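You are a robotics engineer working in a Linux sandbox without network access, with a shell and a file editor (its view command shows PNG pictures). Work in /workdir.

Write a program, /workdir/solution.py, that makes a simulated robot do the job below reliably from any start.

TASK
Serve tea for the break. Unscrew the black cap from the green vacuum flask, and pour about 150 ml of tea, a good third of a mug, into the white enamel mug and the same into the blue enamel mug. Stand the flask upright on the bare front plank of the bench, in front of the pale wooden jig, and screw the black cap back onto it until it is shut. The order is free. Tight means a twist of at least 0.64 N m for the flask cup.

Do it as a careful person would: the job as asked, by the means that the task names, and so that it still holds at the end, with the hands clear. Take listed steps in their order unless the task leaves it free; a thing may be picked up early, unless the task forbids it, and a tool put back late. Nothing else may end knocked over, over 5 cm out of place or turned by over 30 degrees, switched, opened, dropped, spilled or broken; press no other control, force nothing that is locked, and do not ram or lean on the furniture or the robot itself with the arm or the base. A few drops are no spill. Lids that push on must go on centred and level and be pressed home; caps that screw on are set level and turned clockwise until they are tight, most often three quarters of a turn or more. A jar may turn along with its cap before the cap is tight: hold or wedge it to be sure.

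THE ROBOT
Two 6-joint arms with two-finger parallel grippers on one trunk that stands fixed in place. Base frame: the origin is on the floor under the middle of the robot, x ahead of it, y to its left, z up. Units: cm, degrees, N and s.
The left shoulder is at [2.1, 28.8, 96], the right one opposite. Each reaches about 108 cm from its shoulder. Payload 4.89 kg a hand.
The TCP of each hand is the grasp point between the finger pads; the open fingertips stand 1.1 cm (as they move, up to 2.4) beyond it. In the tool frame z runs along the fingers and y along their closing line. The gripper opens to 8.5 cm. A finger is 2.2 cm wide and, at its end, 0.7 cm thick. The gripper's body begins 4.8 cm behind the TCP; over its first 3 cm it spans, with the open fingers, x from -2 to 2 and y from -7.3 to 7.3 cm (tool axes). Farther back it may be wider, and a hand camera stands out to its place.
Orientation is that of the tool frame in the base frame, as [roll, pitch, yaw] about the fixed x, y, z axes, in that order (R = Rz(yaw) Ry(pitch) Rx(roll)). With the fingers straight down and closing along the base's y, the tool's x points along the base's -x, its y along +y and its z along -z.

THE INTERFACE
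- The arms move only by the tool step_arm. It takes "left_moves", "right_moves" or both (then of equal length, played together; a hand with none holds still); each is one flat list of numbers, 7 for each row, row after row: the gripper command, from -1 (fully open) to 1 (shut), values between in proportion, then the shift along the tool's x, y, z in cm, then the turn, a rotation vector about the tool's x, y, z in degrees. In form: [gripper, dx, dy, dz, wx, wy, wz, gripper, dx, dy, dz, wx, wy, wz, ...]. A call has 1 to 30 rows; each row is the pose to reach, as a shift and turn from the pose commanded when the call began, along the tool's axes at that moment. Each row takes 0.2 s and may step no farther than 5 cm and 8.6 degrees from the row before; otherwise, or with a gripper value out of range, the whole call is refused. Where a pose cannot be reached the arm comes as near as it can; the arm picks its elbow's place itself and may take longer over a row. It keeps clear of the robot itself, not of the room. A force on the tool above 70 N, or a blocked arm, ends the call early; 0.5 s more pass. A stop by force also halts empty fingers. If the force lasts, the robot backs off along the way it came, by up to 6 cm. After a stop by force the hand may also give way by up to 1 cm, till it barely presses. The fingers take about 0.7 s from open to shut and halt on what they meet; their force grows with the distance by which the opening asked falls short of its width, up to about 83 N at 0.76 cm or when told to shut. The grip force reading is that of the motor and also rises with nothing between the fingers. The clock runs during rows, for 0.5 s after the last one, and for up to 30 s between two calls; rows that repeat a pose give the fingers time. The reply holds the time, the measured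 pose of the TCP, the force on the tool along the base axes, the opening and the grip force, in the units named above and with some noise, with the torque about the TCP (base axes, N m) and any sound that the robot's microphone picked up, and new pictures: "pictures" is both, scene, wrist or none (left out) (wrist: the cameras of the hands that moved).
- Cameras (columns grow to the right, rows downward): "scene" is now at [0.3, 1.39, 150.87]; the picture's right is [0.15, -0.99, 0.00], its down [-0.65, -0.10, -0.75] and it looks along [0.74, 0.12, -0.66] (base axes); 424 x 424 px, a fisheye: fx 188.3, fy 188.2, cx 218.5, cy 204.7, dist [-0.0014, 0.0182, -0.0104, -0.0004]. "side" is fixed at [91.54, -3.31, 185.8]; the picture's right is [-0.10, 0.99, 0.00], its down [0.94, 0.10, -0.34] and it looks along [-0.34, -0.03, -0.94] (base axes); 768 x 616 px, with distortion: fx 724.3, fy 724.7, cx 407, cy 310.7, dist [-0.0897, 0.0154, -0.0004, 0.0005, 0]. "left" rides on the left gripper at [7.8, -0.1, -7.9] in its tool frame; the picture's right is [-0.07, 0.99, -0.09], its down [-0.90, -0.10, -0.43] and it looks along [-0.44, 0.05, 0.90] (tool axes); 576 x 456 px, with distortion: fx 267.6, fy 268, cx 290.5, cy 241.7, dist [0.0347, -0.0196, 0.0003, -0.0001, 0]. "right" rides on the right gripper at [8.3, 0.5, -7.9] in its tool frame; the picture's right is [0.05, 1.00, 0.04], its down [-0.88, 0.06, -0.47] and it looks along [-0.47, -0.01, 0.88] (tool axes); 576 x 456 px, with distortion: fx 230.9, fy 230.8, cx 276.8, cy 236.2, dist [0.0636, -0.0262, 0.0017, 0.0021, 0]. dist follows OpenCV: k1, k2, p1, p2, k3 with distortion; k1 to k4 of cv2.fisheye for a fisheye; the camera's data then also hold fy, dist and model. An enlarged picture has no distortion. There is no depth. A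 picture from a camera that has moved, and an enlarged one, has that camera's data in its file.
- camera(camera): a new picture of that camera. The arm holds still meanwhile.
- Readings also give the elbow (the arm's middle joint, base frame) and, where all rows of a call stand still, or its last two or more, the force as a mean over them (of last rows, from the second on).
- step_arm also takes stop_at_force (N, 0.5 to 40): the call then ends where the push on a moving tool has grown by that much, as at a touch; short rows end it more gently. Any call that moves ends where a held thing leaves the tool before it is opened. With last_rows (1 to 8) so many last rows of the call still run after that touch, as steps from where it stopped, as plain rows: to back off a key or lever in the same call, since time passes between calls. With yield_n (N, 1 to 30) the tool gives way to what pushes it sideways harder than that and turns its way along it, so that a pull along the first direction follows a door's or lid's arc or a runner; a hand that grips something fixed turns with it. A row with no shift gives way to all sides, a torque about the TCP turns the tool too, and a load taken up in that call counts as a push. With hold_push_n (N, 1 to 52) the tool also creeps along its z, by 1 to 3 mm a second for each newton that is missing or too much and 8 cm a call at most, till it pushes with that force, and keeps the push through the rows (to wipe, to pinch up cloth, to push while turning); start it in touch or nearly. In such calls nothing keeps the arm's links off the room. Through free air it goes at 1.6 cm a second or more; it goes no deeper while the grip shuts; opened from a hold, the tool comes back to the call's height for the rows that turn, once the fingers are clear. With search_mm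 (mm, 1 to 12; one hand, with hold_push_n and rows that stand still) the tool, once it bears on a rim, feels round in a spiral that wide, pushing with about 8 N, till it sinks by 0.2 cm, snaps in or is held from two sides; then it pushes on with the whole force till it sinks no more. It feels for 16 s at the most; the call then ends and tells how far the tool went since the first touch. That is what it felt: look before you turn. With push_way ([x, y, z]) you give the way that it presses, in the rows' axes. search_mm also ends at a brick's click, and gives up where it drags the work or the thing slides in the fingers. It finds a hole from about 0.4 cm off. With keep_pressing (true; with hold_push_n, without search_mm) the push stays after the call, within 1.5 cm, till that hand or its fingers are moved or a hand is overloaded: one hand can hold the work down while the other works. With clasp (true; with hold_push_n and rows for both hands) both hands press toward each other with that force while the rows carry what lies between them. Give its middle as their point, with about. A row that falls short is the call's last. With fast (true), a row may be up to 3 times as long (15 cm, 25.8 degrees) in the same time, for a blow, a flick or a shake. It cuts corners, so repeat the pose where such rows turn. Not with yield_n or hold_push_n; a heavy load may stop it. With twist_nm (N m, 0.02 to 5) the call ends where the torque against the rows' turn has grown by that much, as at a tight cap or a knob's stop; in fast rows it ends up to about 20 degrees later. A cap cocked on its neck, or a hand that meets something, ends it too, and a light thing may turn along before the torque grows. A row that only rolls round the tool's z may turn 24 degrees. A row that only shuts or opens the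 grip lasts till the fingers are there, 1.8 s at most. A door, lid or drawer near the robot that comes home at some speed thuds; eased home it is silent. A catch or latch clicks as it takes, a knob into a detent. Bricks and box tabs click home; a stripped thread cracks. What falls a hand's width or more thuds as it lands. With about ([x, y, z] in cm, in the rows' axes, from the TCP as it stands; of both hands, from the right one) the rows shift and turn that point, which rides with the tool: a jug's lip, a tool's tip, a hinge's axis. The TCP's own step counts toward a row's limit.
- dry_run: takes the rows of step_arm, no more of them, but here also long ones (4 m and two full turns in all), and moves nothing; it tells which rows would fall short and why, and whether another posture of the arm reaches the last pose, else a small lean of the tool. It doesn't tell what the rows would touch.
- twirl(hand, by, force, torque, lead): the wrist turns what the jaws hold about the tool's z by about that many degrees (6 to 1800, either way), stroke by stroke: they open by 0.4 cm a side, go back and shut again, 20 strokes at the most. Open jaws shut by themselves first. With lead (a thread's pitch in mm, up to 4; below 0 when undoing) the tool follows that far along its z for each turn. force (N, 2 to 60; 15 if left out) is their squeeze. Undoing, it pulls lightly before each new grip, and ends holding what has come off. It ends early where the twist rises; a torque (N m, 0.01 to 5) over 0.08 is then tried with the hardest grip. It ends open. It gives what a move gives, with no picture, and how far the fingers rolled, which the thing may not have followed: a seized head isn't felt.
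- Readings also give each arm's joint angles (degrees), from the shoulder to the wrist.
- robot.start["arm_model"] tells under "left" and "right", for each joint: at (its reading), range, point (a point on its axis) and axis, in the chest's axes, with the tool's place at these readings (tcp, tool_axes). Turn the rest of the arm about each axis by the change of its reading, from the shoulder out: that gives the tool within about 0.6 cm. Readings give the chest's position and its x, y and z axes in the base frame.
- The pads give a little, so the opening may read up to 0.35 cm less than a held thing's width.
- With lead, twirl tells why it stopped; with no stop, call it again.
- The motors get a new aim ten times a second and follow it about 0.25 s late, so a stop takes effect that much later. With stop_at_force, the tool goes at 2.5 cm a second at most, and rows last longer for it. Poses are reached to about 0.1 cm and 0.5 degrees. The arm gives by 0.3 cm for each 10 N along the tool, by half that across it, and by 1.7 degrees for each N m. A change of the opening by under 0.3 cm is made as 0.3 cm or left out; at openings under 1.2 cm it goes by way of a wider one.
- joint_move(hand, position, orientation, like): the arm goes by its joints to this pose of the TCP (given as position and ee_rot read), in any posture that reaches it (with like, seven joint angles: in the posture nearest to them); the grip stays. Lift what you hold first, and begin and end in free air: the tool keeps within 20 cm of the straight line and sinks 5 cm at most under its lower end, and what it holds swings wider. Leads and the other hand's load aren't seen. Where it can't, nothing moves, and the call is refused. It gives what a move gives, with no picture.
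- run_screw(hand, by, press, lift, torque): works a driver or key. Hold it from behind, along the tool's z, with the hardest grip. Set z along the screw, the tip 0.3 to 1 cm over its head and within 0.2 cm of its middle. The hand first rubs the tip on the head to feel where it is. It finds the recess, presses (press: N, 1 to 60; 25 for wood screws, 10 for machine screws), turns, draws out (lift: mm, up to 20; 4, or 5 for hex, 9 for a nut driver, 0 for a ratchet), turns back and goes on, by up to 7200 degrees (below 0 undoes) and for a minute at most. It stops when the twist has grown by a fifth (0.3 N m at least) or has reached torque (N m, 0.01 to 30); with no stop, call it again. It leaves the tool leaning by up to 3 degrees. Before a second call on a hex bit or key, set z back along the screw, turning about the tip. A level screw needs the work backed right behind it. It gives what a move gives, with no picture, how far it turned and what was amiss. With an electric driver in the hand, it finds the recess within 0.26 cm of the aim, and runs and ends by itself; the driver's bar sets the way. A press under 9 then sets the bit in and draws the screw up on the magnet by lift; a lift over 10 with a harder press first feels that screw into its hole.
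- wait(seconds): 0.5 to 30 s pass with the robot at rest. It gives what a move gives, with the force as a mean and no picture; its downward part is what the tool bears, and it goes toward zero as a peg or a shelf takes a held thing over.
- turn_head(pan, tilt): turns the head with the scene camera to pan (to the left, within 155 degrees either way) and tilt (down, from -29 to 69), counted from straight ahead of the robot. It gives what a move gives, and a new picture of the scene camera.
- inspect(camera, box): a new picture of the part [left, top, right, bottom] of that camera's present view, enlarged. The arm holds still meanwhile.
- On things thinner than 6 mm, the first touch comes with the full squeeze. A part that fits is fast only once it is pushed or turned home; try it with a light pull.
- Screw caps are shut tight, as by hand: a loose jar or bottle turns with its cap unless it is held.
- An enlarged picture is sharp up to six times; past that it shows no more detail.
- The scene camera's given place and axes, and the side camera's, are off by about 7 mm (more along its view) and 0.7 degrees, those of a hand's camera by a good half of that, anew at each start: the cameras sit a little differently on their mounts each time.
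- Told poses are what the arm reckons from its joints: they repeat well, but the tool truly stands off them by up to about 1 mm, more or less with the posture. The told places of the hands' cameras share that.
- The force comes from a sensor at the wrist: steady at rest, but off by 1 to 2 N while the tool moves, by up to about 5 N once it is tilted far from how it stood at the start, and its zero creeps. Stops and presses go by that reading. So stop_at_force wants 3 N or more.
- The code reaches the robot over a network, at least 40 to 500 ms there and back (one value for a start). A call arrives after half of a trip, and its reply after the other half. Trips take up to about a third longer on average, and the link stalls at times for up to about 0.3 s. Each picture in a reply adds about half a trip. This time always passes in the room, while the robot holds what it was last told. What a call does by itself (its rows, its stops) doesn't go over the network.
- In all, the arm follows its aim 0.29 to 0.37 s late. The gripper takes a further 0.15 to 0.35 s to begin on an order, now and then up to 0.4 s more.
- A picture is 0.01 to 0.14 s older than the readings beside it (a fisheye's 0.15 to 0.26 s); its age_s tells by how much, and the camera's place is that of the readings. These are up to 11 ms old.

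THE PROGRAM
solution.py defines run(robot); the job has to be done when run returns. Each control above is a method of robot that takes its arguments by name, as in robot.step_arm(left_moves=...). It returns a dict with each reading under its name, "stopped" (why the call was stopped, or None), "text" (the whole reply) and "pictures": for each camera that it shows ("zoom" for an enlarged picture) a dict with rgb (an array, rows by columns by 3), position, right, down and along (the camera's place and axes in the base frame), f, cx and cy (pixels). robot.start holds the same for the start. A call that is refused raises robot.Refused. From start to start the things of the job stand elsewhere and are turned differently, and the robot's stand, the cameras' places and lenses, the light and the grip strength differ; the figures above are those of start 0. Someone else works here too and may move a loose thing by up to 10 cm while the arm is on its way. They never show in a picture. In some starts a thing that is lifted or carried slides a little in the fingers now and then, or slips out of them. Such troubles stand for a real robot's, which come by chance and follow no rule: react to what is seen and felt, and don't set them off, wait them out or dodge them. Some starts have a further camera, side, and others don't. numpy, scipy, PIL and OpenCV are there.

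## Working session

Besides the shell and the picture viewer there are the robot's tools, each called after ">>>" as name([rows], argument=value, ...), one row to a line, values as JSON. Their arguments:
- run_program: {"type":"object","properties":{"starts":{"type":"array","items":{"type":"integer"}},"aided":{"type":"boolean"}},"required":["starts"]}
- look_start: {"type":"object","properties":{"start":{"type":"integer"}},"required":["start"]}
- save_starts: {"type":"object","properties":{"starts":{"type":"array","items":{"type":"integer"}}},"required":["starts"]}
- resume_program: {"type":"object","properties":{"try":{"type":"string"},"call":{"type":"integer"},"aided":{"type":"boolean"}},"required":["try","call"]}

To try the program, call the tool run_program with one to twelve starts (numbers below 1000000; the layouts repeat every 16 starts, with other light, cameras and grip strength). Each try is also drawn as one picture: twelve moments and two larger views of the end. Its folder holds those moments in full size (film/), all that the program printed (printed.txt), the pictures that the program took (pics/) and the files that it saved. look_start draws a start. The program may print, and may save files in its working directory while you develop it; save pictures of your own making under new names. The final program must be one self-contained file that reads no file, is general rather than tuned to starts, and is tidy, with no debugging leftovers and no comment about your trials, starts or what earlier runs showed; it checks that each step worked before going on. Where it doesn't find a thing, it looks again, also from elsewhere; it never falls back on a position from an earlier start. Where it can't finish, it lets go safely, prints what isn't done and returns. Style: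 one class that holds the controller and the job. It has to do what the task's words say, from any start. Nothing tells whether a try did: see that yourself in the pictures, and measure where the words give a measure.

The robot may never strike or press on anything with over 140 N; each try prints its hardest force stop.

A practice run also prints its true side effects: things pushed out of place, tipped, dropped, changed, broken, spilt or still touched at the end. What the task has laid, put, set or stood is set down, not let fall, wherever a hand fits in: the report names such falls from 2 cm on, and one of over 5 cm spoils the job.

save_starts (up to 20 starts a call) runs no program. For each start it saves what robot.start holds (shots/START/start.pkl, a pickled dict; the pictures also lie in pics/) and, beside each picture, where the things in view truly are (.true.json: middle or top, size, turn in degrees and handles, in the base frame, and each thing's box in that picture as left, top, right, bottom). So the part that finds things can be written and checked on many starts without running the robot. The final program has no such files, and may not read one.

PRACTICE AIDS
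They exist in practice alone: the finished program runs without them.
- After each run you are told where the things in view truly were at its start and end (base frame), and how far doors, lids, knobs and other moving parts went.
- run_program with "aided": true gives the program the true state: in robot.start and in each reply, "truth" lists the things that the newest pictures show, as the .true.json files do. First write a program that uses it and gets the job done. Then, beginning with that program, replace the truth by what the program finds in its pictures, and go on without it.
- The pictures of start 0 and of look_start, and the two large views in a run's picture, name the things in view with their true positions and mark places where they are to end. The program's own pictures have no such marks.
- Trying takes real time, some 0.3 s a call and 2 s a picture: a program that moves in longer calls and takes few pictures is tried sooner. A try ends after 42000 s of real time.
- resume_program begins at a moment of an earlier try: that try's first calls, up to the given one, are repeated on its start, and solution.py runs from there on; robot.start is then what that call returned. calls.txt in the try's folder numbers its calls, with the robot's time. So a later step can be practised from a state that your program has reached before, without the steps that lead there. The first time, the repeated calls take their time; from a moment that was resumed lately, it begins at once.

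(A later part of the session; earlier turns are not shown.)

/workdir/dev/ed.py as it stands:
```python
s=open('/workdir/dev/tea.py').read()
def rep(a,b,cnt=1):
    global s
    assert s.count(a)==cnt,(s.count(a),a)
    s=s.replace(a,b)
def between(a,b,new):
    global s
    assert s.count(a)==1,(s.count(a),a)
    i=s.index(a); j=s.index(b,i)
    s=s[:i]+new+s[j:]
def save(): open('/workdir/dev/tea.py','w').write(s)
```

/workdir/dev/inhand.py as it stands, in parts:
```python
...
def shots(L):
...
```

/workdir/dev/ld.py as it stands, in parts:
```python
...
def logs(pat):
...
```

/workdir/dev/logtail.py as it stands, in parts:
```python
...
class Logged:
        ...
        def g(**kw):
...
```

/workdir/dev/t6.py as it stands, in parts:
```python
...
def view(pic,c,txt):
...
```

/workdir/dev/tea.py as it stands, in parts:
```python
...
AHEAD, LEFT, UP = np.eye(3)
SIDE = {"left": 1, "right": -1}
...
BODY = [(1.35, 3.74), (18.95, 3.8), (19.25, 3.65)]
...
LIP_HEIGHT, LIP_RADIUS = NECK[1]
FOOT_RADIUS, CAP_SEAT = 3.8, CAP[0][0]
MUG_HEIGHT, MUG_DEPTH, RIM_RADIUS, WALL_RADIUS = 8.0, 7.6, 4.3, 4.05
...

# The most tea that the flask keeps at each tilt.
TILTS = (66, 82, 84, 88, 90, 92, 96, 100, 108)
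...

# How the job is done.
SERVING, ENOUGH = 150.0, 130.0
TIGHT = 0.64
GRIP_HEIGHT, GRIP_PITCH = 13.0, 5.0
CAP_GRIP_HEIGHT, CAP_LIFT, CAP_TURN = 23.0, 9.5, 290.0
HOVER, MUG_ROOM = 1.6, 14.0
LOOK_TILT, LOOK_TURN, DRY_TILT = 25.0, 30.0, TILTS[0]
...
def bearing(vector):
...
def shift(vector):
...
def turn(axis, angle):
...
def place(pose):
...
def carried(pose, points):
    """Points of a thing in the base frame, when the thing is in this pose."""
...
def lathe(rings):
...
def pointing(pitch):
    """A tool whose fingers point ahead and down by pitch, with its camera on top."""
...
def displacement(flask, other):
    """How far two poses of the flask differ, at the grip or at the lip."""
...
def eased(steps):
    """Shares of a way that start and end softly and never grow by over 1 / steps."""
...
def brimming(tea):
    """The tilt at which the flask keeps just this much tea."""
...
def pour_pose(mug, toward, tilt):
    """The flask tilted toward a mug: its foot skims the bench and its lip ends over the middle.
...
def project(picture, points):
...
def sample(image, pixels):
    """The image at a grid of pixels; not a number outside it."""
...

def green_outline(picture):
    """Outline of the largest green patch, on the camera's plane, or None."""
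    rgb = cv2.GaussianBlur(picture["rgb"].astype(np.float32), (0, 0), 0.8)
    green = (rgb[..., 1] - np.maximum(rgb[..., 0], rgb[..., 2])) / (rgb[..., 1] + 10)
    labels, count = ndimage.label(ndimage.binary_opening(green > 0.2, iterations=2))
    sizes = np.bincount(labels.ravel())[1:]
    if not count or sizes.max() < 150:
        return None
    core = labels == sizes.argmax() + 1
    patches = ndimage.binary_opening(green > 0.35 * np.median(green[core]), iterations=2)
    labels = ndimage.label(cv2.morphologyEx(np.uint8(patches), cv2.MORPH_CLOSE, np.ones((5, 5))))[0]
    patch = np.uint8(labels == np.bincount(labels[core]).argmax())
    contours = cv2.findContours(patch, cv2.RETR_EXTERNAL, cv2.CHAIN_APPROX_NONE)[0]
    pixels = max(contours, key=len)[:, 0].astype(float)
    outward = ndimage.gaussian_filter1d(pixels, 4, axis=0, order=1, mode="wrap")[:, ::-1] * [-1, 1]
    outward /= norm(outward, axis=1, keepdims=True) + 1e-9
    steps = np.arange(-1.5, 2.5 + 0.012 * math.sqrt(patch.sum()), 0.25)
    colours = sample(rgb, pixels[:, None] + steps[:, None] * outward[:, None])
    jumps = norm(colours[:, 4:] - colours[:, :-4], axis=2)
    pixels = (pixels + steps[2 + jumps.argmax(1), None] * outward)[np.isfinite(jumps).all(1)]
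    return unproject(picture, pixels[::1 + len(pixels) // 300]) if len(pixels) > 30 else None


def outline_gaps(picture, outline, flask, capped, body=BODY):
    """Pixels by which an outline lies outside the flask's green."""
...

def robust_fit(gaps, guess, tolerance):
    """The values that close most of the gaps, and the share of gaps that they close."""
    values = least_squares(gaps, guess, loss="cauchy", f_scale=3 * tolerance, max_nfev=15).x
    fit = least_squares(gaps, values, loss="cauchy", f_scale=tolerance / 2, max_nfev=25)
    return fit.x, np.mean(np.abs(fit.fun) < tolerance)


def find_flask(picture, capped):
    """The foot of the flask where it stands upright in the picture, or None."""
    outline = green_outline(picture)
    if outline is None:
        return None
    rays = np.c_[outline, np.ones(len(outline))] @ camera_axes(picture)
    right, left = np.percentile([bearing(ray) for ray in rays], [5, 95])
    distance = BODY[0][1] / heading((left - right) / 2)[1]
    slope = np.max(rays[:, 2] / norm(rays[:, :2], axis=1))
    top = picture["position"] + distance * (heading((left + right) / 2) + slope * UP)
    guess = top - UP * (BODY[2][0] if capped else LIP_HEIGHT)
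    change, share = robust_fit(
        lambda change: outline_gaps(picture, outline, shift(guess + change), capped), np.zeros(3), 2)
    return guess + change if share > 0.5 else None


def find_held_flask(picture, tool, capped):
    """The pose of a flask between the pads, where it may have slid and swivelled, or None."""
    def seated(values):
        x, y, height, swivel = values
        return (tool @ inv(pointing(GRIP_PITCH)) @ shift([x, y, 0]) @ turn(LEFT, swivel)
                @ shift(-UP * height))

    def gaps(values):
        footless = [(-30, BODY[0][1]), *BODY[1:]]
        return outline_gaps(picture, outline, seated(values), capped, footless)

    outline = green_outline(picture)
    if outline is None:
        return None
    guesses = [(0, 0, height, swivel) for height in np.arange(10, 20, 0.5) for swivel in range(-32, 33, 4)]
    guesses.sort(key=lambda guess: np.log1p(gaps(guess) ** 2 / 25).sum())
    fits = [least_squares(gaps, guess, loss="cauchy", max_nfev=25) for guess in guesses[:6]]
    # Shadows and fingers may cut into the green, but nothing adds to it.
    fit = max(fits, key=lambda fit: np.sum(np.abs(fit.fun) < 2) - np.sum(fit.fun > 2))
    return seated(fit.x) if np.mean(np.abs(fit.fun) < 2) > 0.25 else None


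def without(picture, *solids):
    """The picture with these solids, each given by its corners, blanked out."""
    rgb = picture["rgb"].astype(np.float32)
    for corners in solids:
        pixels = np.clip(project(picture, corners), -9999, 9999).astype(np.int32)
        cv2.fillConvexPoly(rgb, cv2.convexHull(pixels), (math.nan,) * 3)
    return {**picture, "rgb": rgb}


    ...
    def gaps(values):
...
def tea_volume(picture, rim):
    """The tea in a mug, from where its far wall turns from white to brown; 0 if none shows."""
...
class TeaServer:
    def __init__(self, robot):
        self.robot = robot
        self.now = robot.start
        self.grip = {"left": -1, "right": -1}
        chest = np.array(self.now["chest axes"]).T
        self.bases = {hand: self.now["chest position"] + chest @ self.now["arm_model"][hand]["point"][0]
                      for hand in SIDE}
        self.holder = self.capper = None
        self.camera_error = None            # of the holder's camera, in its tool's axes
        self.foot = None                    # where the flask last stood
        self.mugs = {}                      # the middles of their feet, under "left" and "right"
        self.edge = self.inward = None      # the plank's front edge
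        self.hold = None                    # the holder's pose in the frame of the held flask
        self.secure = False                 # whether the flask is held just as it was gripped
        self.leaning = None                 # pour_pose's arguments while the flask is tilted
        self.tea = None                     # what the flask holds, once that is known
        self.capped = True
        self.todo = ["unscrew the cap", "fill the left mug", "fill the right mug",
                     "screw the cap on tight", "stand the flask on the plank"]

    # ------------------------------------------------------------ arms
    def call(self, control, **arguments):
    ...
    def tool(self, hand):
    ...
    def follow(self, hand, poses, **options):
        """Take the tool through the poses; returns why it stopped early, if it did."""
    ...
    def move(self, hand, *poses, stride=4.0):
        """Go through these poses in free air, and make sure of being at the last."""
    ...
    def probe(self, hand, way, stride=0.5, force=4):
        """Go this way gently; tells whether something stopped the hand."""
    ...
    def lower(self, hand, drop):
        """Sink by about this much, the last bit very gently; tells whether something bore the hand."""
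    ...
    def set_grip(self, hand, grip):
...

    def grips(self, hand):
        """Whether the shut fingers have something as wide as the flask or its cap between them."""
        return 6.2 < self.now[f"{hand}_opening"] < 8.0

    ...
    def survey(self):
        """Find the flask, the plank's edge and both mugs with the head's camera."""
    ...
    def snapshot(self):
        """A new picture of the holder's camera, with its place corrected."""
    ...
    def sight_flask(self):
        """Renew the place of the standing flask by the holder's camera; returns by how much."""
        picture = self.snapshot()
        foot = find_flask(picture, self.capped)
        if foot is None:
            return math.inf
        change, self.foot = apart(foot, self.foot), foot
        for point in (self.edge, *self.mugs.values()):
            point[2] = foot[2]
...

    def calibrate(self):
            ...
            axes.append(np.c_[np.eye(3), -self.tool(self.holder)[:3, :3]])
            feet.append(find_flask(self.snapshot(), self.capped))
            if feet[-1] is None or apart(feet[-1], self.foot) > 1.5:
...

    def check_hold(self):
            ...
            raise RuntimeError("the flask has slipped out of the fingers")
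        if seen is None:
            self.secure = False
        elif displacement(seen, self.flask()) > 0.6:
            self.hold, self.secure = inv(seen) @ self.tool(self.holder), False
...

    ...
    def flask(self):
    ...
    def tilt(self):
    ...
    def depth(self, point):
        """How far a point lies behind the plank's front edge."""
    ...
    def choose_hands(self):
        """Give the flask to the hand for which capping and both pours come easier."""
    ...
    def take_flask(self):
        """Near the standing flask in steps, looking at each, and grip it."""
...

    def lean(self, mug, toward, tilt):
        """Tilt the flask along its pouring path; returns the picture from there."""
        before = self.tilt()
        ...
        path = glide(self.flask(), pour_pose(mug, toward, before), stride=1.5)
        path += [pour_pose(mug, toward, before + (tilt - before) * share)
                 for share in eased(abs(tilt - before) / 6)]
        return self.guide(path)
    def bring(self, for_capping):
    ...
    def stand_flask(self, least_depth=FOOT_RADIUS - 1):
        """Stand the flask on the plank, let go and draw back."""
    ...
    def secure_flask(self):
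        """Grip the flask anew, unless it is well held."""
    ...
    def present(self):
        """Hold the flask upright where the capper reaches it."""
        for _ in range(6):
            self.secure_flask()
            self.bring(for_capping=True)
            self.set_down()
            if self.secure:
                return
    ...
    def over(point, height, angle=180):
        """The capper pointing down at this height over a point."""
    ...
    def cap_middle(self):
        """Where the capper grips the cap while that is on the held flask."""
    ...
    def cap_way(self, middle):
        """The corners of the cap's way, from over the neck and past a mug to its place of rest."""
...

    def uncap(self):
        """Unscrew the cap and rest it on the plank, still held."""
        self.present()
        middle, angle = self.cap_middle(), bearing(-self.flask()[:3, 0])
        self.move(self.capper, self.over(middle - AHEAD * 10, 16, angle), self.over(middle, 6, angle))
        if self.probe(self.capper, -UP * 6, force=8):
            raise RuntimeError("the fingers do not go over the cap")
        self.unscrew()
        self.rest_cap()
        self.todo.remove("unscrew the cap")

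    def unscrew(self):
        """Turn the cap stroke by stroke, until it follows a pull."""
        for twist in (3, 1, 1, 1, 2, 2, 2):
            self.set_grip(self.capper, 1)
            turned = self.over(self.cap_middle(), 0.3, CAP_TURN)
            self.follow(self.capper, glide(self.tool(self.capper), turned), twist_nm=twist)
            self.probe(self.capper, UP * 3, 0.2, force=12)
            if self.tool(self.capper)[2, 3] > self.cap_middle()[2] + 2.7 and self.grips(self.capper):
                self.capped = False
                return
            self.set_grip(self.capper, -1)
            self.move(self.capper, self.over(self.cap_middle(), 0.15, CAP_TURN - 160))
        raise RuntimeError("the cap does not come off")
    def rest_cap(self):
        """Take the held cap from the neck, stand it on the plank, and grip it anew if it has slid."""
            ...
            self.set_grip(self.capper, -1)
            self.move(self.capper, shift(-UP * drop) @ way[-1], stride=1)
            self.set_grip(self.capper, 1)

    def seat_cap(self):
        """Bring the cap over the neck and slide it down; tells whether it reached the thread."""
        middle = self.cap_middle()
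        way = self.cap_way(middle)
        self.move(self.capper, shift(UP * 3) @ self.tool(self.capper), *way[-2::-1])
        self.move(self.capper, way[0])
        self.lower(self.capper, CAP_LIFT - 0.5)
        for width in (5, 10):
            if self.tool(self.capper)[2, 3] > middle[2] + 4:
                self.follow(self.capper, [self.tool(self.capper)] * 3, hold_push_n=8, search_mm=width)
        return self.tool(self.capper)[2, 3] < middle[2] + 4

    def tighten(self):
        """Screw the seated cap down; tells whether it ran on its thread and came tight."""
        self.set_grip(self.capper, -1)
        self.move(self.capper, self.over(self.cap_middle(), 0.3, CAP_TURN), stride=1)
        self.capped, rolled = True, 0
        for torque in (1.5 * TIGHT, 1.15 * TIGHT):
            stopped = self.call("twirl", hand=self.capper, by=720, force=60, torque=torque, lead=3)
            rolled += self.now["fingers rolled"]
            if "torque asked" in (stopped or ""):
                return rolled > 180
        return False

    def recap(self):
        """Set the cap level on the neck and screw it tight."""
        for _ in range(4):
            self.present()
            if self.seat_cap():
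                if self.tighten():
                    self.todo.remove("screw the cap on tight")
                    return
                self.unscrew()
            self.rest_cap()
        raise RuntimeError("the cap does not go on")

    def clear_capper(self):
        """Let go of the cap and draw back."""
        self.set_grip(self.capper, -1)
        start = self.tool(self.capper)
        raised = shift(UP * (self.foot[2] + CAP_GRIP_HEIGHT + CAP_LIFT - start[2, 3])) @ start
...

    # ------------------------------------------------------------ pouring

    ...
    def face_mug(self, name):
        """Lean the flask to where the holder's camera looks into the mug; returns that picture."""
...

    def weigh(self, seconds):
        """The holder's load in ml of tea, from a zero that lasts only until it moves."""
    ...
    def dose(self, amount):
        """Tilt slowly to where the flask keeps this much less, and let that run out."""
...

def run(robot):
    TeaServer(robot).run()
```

View /workdir/dev/m1.png

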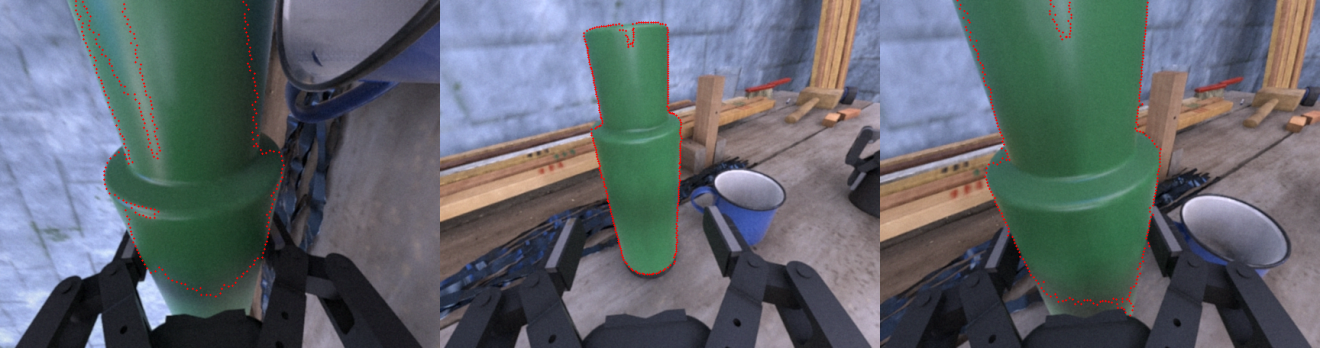

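```bash
cd /workdir/dev && cat > h0.py <<'E'
# dataset of all distinct hand pictures of the flask with truth
from inhand import *
import pickle
D=[]
for pat in ('010_*','016_*','020_*'):
  for n,L in logs(pat):
    seen=[]
    for k,tag,st,pic,T,r,last in shots(L):
        f=[t for t in r.get('truth',[]) if t['name']=='vacuum flask']
        if not f or (n=='016_start46' and k>46) or (n=='016_start32' and k>100) or st['camera_error'] is None: continue
        key=np.r_[T.ravel(),10*(st['hold'] is None),10*st['capped']]
        if any(np.abs(key-s).max()<0.3 for s in seen): continue
        seen.append(key); D.append(dict(n=n,k=k,tag=tag,pic=pic,T=T,c=np.array(f[0]['centre']),st=st))
print(len(D)); pickle.dump(D,open('hand.pkl','wb'))
E
python3 h0.py; cat > h1.py <<'E'
from tea import *
import pickle
from multiprocessing import Pool
np.set_printoptions(precision=2,suppress=True,linewidth=200)
D=pickle.load(open('hand.pkl','rb'))
def grey(pic):
    h,w=pic['rgb'].shape[:2]; return np.median(pic['rgb'][-12:,w//2-40:w//2+40].reshape(-1,3).astype(float),0)
def job(i):
    d=D[i]; pic=d['pic']; out=[]
    R=(d['T']@inv(pointing(5))) if d['st']['hold'] is not None else np.eye(4)
    R[:3,3]=d['c']; F=R@shift(-UP*12.65); g=grey(pic)
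    for p in (pic,{**pic,'rgb':pic['rgb']*(g.mean()/g)}):
        o=green_outline(p)
        f=least_squares(lambda v:outline_gaps(p,o,F@shift(v[:3]+UP*13)@turn(LEFT,v[3])@shift(-UP*13),d['st']['capped']),np.zeros(4),loss='cauchy',max_nfev=25)
        out+=[np.mean(abs(f.fun)<2),np.mean(f.fun>2)]
    return [i,*out,*g]
if __name__=='__main__':
    with Pool(2) as p: O=np.array(p.map(job,[i for i,d in enumerate(D) if not(d['n']=='016_start32' and d['k']>62)]))
    for c in range(1,8): print(np.percentile(O[:,c],[0,1,5,25,50,75,95,99,100]))
    print([(D[int(o[0])]['n'],D[int(o[0])]['k'],o[1].round(2).item(),o[3].round(2).item()) for o in O[np.argsort(O[:,3])[:5]]])
E
time python3 h1.py
```

```text
753multiprocessing.pool.RemoteTraceback: 
"""
Traceback (most recent call last):
  File "/workdir/dev/h1.py", line 14, in job
    f=least_squares(lambda v:outline_gaps(p,o,F@shift(v[:3]+UP*13)@turn(LEFT,v[3])@shift(-UP*13),d['st']['capped']),np.zeros(4),loss='cauchy',max_nfev=25)
  File "/workdir/dev/h1.py", line 14, in <lambda>
    f=least_squares(lambda v:outline_gaps(p,o,F@shift(v[:3]+UP*13)@turn(LEFT,v[3])@shift(-UP*13),d['st']['capped']),np.zeros(4),loss='cauchy',max_nfev=25)
                             ~~~~~~~~~~~~^^^^^^^^^^^^^^^^^^^^^^^^^^^^^^^^^^^^^^^^^^^^^^^^^^^^^^^^^^^^^^^^^^^^^^^^^^
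  File "/workdir/dev/tea.py", line 225, in outline_gaps
    gaps = np.minimum(outside(body), outside(NECK))
                      ~~~~~~~^^^^^^
  File "/workdir/dev/tea.py", line 223, in outside
    return (outline @ sides[:, :2].T + sides[:, 2]).max(1) * picture["f"]
            ~~~~~~~~^~~~~~~~~~~~~~~~
ValueError: matmul: Input operand 0 does not have enough dimensions (has 0, gufunc core with signature (n?,k),(k,m?)->(n?,m?) requires 1)
"""

The above exception was the direct cause of the following exception:

Traceback (most recent call last):
  File "/workdir/dev/h1.py", line 18, in <module>
    with Pool(2) as p: O=np.array(p.map(job,[i for i,d in enumerate(D) if not(d['n']=='016_start32' and d['k']>62)]))
                                  ~~~~~^^^^^^^^^^^^^^^^^^^^^^^^^^^^^^^^^^^^^^^^^^^^^^^^^^^^^^^^^^^^^^^^^^^^^^^^^^^^^
ValueError: matmul: Input operand 0 does not have enough dimensions (has 0, gufunc core with signature (n?,k),(k,m?)->(n?,m?) requires 1)

real	0m17.052s
user	0m30.468s
sys	0m1.479s
```

```bash
cd /workdir/dev && sed -i 's/^        o=green_outline(p)$/        o=green_outline(p)\n        if o is None: out+=[0,0]; continue/' h1.py; python3 h1.py 2>&1 | tail -9
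```

```text
[0.22 0.35 0.54 0.68 0.73 0.81 0.96 0.98 0.99]
[0.   0.01 0.02 0.04 0.05 0.09 0.15 0.2  0.34]
[0.   0.   0.   0.56 0.68 0.76 0.97 0.98 1.  ]
[0.   0.   0.   0.03 0.05 0.08 0.17 0.33 0.51]
[ 13.    18.43  23.15  35.    41.    49.    73.   144.56 172.  ]
[ 15.    22.    27.    38.    45.    55.    86.   135.57 162.  ]
[ 14.    19.86  27.    38.    44.    52.    67.93 130.57 170.  ]
[('020_start62', 278, 0.84, 0.0), ('020_start62', 281, 0.87, 0.0), ('020_start63', 31, 0.86, 0.0), ('020_start63', 34, 0.85, 0.0), ('020_start63', 60, 0.87, 0.0)]
```

```bash
cd /workdir/dev && python3 - <<'E'
s=open('h1.py').read()
a=s.index("    h,w=pic"); b=s.index("def job")
s=s[:a]+"    p=pic['rgb'][::4,::4].reshape(-1,3).astype(float); g=(p[:,1]-np.maximum(p[:,0],p[:,2]))/(p[:,1]+10); return p[g<0.1].mean(0)\n"+s[b:]
s+="    print([(D[int(o[0])]['n'],D[int(o[0])]['k'],o[1].round(2).item(),o[3].round(2).item()) for o in O[np.argsort(O[:,1])[:12]]])\n"
open('h1.py','w').write(s)
E
python3 h1.py 2>&1 | tail -9
```

```text
[0.22 0.35 0.54 0.68 0.73 0.81 0.96 0.98 0.99]
[0.   0.01 0.02 0.04 0.05 0.09 0.15 0.2  0.34]
[0.27 0.4  0.53 0.67 0.72 0.79 0.97 0.98 0.99]
[0.   0.01 0.02 0.04 0.06 0.09 0.15 0.2  0.28]
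[ 49.76  56.79  66.15  86.67  97.7  107.92 125.15 136.7  145.36]
[ 50.51  57.96  70.    86.64  98.11 108.51 124.37 136.22 147.37]
[ 51.27  58.28  68.08  84.36  94.79 106.44 124.4  136.45 157.02]
[('020_start53', 157, 0.29, 0.27), ('020_start64', 157, 0.27, 0.28), ('020_start64', 146, 0.35, 0.32), ('016_start45', 117, 0.6, 0.33), ('020_start63', 128, 0.22, 0.34)]
[('020_start63', 117, 0.22, 0.41), ('020_start63', 128, 0.22, 0.34), ('020_start55', 106, 0.22, 0.43), ('020_start54', 113, 0.25, 0.4), ('020_start64', 157, 0.27, 0.28), ('020_start53', 157, 0.29, 0.27), ('020_start53', 146, 0.33, 0.36), ('020_start64', 146, 0.35, 0.32), ('020_start63', 106, 0.36, 0.45), ('010_start38', 89, 0.37, 0.42), ('020_start54', 60, 0.38, 0.53), ('020_start61', 142, 0.39, 0.43)]
```

```bash
cd /workdir/dev && python3 - <<'E'
from ed import *
between("# The most tea that","# How the job is done",'''# The tea that stays in the flask when it is held at each tilt for a few seconds.
TILTS = (66, 81.8, 83.9, 86.5, 87.8, 89.3, 91.4, 94.2, 98, 108)
KEPT = (620, 350, 296, 214, 166, 125, 72, 25, 9, 0)

''')
rep("SERVING, ENOUGH = 150.0, 130.0","SERVING, ENOUGH, UNSEEN, AMPLE = 150.0, 135.0, 25.0, 440.0")
rep('''    green = (rgb[..., 1] - np.maximum(rgb[..., 0], rgb[..., 2])) / (rgb[..., 1] + 10)
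''','''    cast = rgb[greenness(rgb) < 0.1].mean(0)
    green = greenness(rgb * cast.mean() / cast)
''')
rep('''def green_outline(picture):''','''def greenness(rgb):
    return (rgb[..., 1] - np.maximum(rgb[..., 0], rgb[..., 2])) / (rgb[..., 1] + 10)


def green_outline(picture):''')
rep('''def find_flask(picture, capped):''','''def find_flask(picture, capped, *guesses):''')
between("    guess = top - UP * (BODY","def find_held_flask(",'''    fits = [robust_fit(lambda foot: outline_gaps(picture, outline, shift(foot), capped), guess, 2)
            for guess in (top - UP * (BODY[2][0] if capped else LIP_HEIGHT), *guesses)]
    foot, share = max(fits, key=lambda fit: fit[1])
    return foot if share > 0.45 else None


''')
between("def robust_fit(","def find_flask(",'''def robust_fit(gaps, guess, tolerance):
    """The values near guess that close most of the gaps, and the share of gaps that they close."""
    change = np.zeros(len(guess))
    for scale in (3 * tolerance, tolerance / 2):
        change = least_squares(lambda change: gaps(guess + change), change,
                               loss="cauchy", f_scale=scale, max_nfev=20).x
    return guess + change, np.mean(np.abs(gaps(guess + change)) < tolerance)


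''')
between("    guesses = [(0, 0, height, swivel)","def without(",'''    for swivels, count, needed in (([0], 1, 0.55), (range(-32, 33, 4), 6, 0.33)):
        guesses = [(0, 0, height, swivel) for height in np.arange(10, 20, 0.5) for swivel in swivels]
        guesses.sort(key=lambda guess: np.log1p(gaps(guess) ** 2 / 25).sum())
        fits = [least_squares(gaps, guess, loss="cauchy", max_nfev=25) for guess in guesses[:count]]
        # Shadows and fingers may cut into the green, but nothing adds to it.
        fit = max(fits, key=lambda fit: np.sum(np.abs(fit.fun) < 2) - np.sum(fit.fun > 2))
        if np.mean(np.abs(fit.fun) < 2) > needed:
            return seated(fit.x)
    return None


''')
rep("        foot = find_flask(picture, self.capped)\n        if foot is None:\n            return math.inf","        foot = find_flask(picture, self.capped, self.foot)\n        if foot is None:\n            return math.inf")
rep("feet.append(find_flask(self.snapshot(), self.capped))","feet.append(find_flask(self.snapshot(), self.capped, self.foot))")
rep('''        if seen is None:
            self.secure = False
        elif displacement(seen, self.flask()) > 0.6:''','''        if seen is not None and displacement(seen, self.flask()) > 0.6:''')
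rep("        self.tea = None                     # what the flask holds, once that is known\n","        self.tea = AMPLE                    # the most that the flask is taken to hold\n")
rep('''        self.capped = True
        self.todo = ["unscrew the cap", "fill the left mug", "fill the right mug",
                     "screw the cap on tight", "stand the flask on the plank"]
''','''        self.capped = True                  # whether the cap is on the neck
        self.resting = False                # whether the capper holds it on its place of rest
''')
rep('''    def lean(self, mug, toward, tilt):
        """Tilt the flask along its pouring path; returns the picture from there."""''','''    def lean(self, mug, toward, tilt, pause=0):
        """Tilt the flask along its pouring path, after so many rows; returns the picture from there."""''')
rep('''        path += [pour_pose(mug, toward, before + (tilt - before) * share)
                 for share in eased(abs(tilt - before) / 6)]''','''        path += [pour_pose(mug, toward, before + (tilt - before) * share)
                 for share in (*[0] * pause, *eased(abs(tilt - before) / 6))]''')
between("    def uncap(","    def unscrew(",'''    def uncap(self):
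        """Get the cap, from the flask or from where it has dropped, and rest it on the plank."""
        if self.capped or not self.grips(self.capper):
            self.park(self.capper)
            self.secure_flask()
            self.capped = self.capped or self.sees_cap()
            if self.capped:
                self.present()
                self.unscrew()
            else:
                self.fetch_cap()
        self.rest_cap()

    def sees_cap(self):
        """Whether the cap hides the neck of the held flask."""
        picture = self.snapshot()
        neck = carried(self.flask(), lathe([(21, 1), (22, 1)]))
        return np.median(greenness(sample(picture["rgb"], project(picture, neck[None])))) < 0.1

    def fetch_cap(self):
        raise RuntimeError("the cap is lost")

''')
rep('''        """Turn the cap stroke by stroke, until it follows a pull."""
''','''        """Turn the cap stroke by stroke, until it follows a pull."""
        middle, angle = self.cap_middle(), bearing(-self.flask()[:3, 0])
        self.move(self.capper, self.over(middle - AHEAD * 10, 16, angle), self.over(middle, 6, angle))
        if self.probe(self.capper, -UP * 6, force=8):
            raise RuntimeError("the fingers do not go over the cap")
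''')
rep('''            self.move(self.capper, shift(-UP * drop) @ way[-1], stride=1)
            self.set_grip(self.capper, 1)
''','''            self.move(self.capper, shift(-UP * drop) @ way[-1], stride=1)
            self.set_grip(self.capper, 1)
        self.resting = True
''')
between("    def seat_cap(","    # ------------------------------------------------------------ pouring",'''    def seat_cap(self):
        """Bring the cap over the neck and slide it down to the thread."""
        middle, self.resting = self.cap_middle(), False
        way = self.cap_way(middle)
        self.move(self.capper, *way[::-1])
        self.move(self.capper, way[0])
        self.lower(self.capper, CAP_LIFT - 0.5)
        for width in (5, 10, None):
            if self.tool(self.capper)[2, 3] < middle[2] + 4:
                return
            if width and self.grips(self.capper):
                self.follow(self.capper, [self.tool(self.capper)] * 3, hold_push_n=8, search_mm=width)
        raise RuntimeError("the cap does not go over the neck")

    def tighten(self):
        """Let the cap settle, run it down its thread and twist it tight."""
        self.set_grip(self.capper, -1)
        self.capped = True
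        self.move(self.capper, self.over(self.cap_middle(), 0.3, CAP_TURN), stride=1)
        self.set_grip(self.capper, 1)
        stroke = [self.tool(self.capper) @ shift(UP * LEAD * angle / 360) @ turn(UP, angle)
                  for angle in range(8, 233, 8)]
        if self.follow(self.capper, stroke, twist_nm=TIGHT / 2):
            raise RuntimeError("the cap does not run on its thread")
        for torque in (1.5, 1.5, 1.15, 1.15):
            stopped = self.call("twirl", hand=self.capper, by=170, force=60, torque=torque * TIGHT,
                                lead=10 * LEAD)
            if "torque asked" in (stopped or ""):
                return
        raise RuntimeError("the cap does not come tight")

    def recap(self):
        """Set the cap level on the neck and screw it tight."""
        if not self.resting:
            self.uncap()
        self.present()
        self.seat_cap()
        self.tighten()

''')
rep("TIGHT = 0.64\n","TIGHT, LEAD = 0.64, 0.3\n")
rep('''    def grips(self, hand):''','''    def park(self, hand):
        """Open a hand that points down, and raise it out of the way and of the head's view."""
        if self.grip[hand] > -1:
            self.set_grip(hand, -1)
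        home, start = self.over(np.array([45, 35 * SIDE[hand], 0]), PARK_HEIGHT), self.tool(hand)
        if norm(place(home) - place(start)) > 1:
            self.move(hand, shift(UP * max(0, PARK_HEIGHT - 21 - start[2, 3])) @ start, home)

    def grips(self, hand):''')
rep("HOVER, MUG_ROOM = 1.6, 14.0","HOVER, MUG_ROOM, PARK_HEIGHT = 1.6, 14.0, 130.0")
rep('''        for _ in range(6):
            self.secure_flask()
            self.bring(for_capping=True)''','''        for _ in range(6):
            if self.leaning:
                self.lean(*self.leaning, 0)
            self.secure_flask()
            self.bring(for_capping=True)''')
between("    def weigh(","def run(robot):",'''    def dose(self, keep):
        """Tilt slowly to where the flask keeps this much, let the rest run out, and tilt back."""
        tilts = np.linspace(self.tilt(), brimming(keep), 29)[1:]
        stopped = self.follow(self.holder, [pour_pose(*self.leaning, tilt) @ self.hold for tilt in tilts])
        if stopped:
            self.secure = False
        else:
            self.tea = keep
        self.lean(*self.leaning, DRY_TILT, pause=0 if stopped else 15)

    def serve(self, name, reserve):
        """Pour into a mug, and top it up until its level is seen to be right.

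        The first dose is too small unless the flask is amply filled; after it, its content is known.
        """
        least = 0.0
        for _ in range(8):
            picture = self.face_mug(name)
            volume = max(tea_volume(picture, self.mugs[name] + UP * MUG_HEIGHT), least)
            if volume > ENOUGH:
                print(f"The {name} mug holds about {volume:.0f} ml.")
                return
            if self.tea <= reserve:
                break
            self.lean(self.mugs[name], self.leaning[1], brimming(self.tea) - 3)
            if self.secure:
                self.dose(max(self.tea - (SERVING - volume), reserve))
                least = UNSEEN
        raise RuntimeError(f"the {name} mug shows only {volume:.0f} ml")

    # ------------------------------------------------------------ the job

    def prepare(self):
        """Look over the bench and bring the holder before the flask."""
        for hand in SIDE:
            self.park(hand)
        self.survey()
        self.choose_hands()
        ready = self.foot + [min(-21, 55 - self.foot[0]), 10 * SIDE[self.holder], 24]
        self.call("joint_move", hand=self.holder, position=ready.tolist(),
                  orientation=[180, GRIP_PITCH - 90, 0], like=[10, 20, 0, 110, 40, -80, 0])

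    def leave_flask(self):
        """Stand the flask on the plank for good, and see that it stands there."""
        for _ in range(2):
            if self.hold is not None:
                self.stand_flask(least_depth=7)
            if self.sight_flask() < math.inf and FOOT_RADIUS < self.depth(self.foot) < 22:
                return
            self.take_flask()
        raise RuntimeError("the flask is not seen standing on the plank")

    def attempt(self, step, *arguments):
        """Take a step of the job, anew after any trouble; tells whether it was done."""
        for _ in range(4):
            try:
                step(*arguments)
                return True
            except (RuntimeError, self.robot.Refused) as error:
                print(f"Trouble: {error}.")
                self.call("wait", seconds=0.5)
        return False

    def run(self):
        done = dict.fromkeys(("uncapping", "left mug", "right mug", "capping", "standing the flask"))
        if self.attempt(self.prepare):
            self.attempt(self.uncap)
            if not self.capped:
                done["uncapping"] = True
                for name, reserve in ((self.holder, SERVING), (self.capper, 0)):
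                    done[f"{name} mug"] = self.attempt(self.serve, name, reserve)
                done["capping"] = self.attempt(self.recap)
            self.attempt(self.park, self.capper)
            done["standing the flask"] = self.attempt(self.leave_flask)
        missing = [part for part in done if not done[part]]
        print(f"Not done: {', '.join(missing)}." if missing else "Tea is served.")


''')
save()
E
cat > h2.py <<'E'
from tea import *
import pickle,time
from multiprocessing import Pool
np.set_printoptions(precision=2,suppress=True,linewidth=200)
D=pickle.load(open('hand.pkl','rb'))
def job(i):
    d=D[i]; st=d['st']; t=time.process_time()
    if st['hold'] is None:
        f=find_flask(d['pic'],st['capped'],st['foot']); e=9 if f is None else norm(f+UP*12.65-d['c']); sw=0
    else:
        f=find_held_flask(d['pic'],d['T'],st['capped']); e=9 if f is None else norm(place(f@shift(UP*12.65))-d['c'])
        sw=0 if f is None else displacement(f,d['T']@inv(st['hold']))
    return i,st['hold'] is not None,e,sw,time.process_time()-t
if __name__=='__main__':
    with Pool(2) as p: O=np.array(p.map(job,range(len(D))))
    for h in (0,1):
        A=O[O[:,1]==h]; print(h,len(A),np.percentile(A[:,2],[50,90,99]),A[:,4].mean().round(2),[(D[int(o[0])]['n'],D[int(o[0])]['k'],o[2].round(1).item()) for o in A if o[2]>0.5])
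    print(' '.join(f"{D[int(o[0])]['n'][1:3]}/{D[int(o[0])]['n'][-2:]}:{D[int(o[0])]['k']}={o[3]:.1f}" for o in O if o[3]>0.6))
E
python3 h2.py; python3 - <<'E'
from inhand import *
E=[]
for pat in ('010_*','016_*','020_*'):
  for n,L in logs(pat):
    Z=[r for k,nm,t,kw,r in L if nm=='inspect'][:2]; c=[t for t in Z[0]['truth'] if t['name']=='vacuum flask'][0]['centre']
    E.append([9 if (f:=find_flask(z['pictures']['zoom'],True)) is None else norm(f+UP*12.65-c) for z in Z])
print(np.percentile(E,[50,90,100],axis=0).T)
E
```

```text
0 181 [0.14 0.26 2.08] 0.06 [('016_start45', 72, 9.0), ('016_start45', 108, 9.0)]
1 572 [0.13 0.24 9.  ] 0.08 [('010_start38', 89, 0.5), ('016_start32', 64, 9.0), ('016_start45', 117, 9.0), ('020_start53', 146, 9.0), ('020_start53', 157, 9.0), ('020_start54', 113, 1.0), ('020_start63', 128, 9.0), ('020_start64', 146, 9.0), ('020_start64', 157, 9.0)]
10/33:50=0.8 10/33:66=1.3 10/34:46=0.6 10/37:29=1.7 10/38:89=0.6 10/40:29=1.7 10/40:33=1.8 10/40:39=3.2 10/41:54=0.7 16/32:66=1.4 16/32:68=1.4 16/32:77=1.4 16/32:88=1.4 16/32:90=1.2 16/32:95=1.4 16/32:98=1.4 16/40:34=0.6 16/40:38=0.7 16/40:127=1.0 16/45:57=1.1 16/45:89=0.7 16/45:91=0.7 16/45:93=0.6 16/45:95=0.7 20/54:60=0.8 20/54:113=1.2 20/54:129=1.2 20/61:114=0.6 20/64:159=0.7 20/64:238=1.1
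[[2.82 4.74 5.32]
 [1.33 1.84 2.14]]
```

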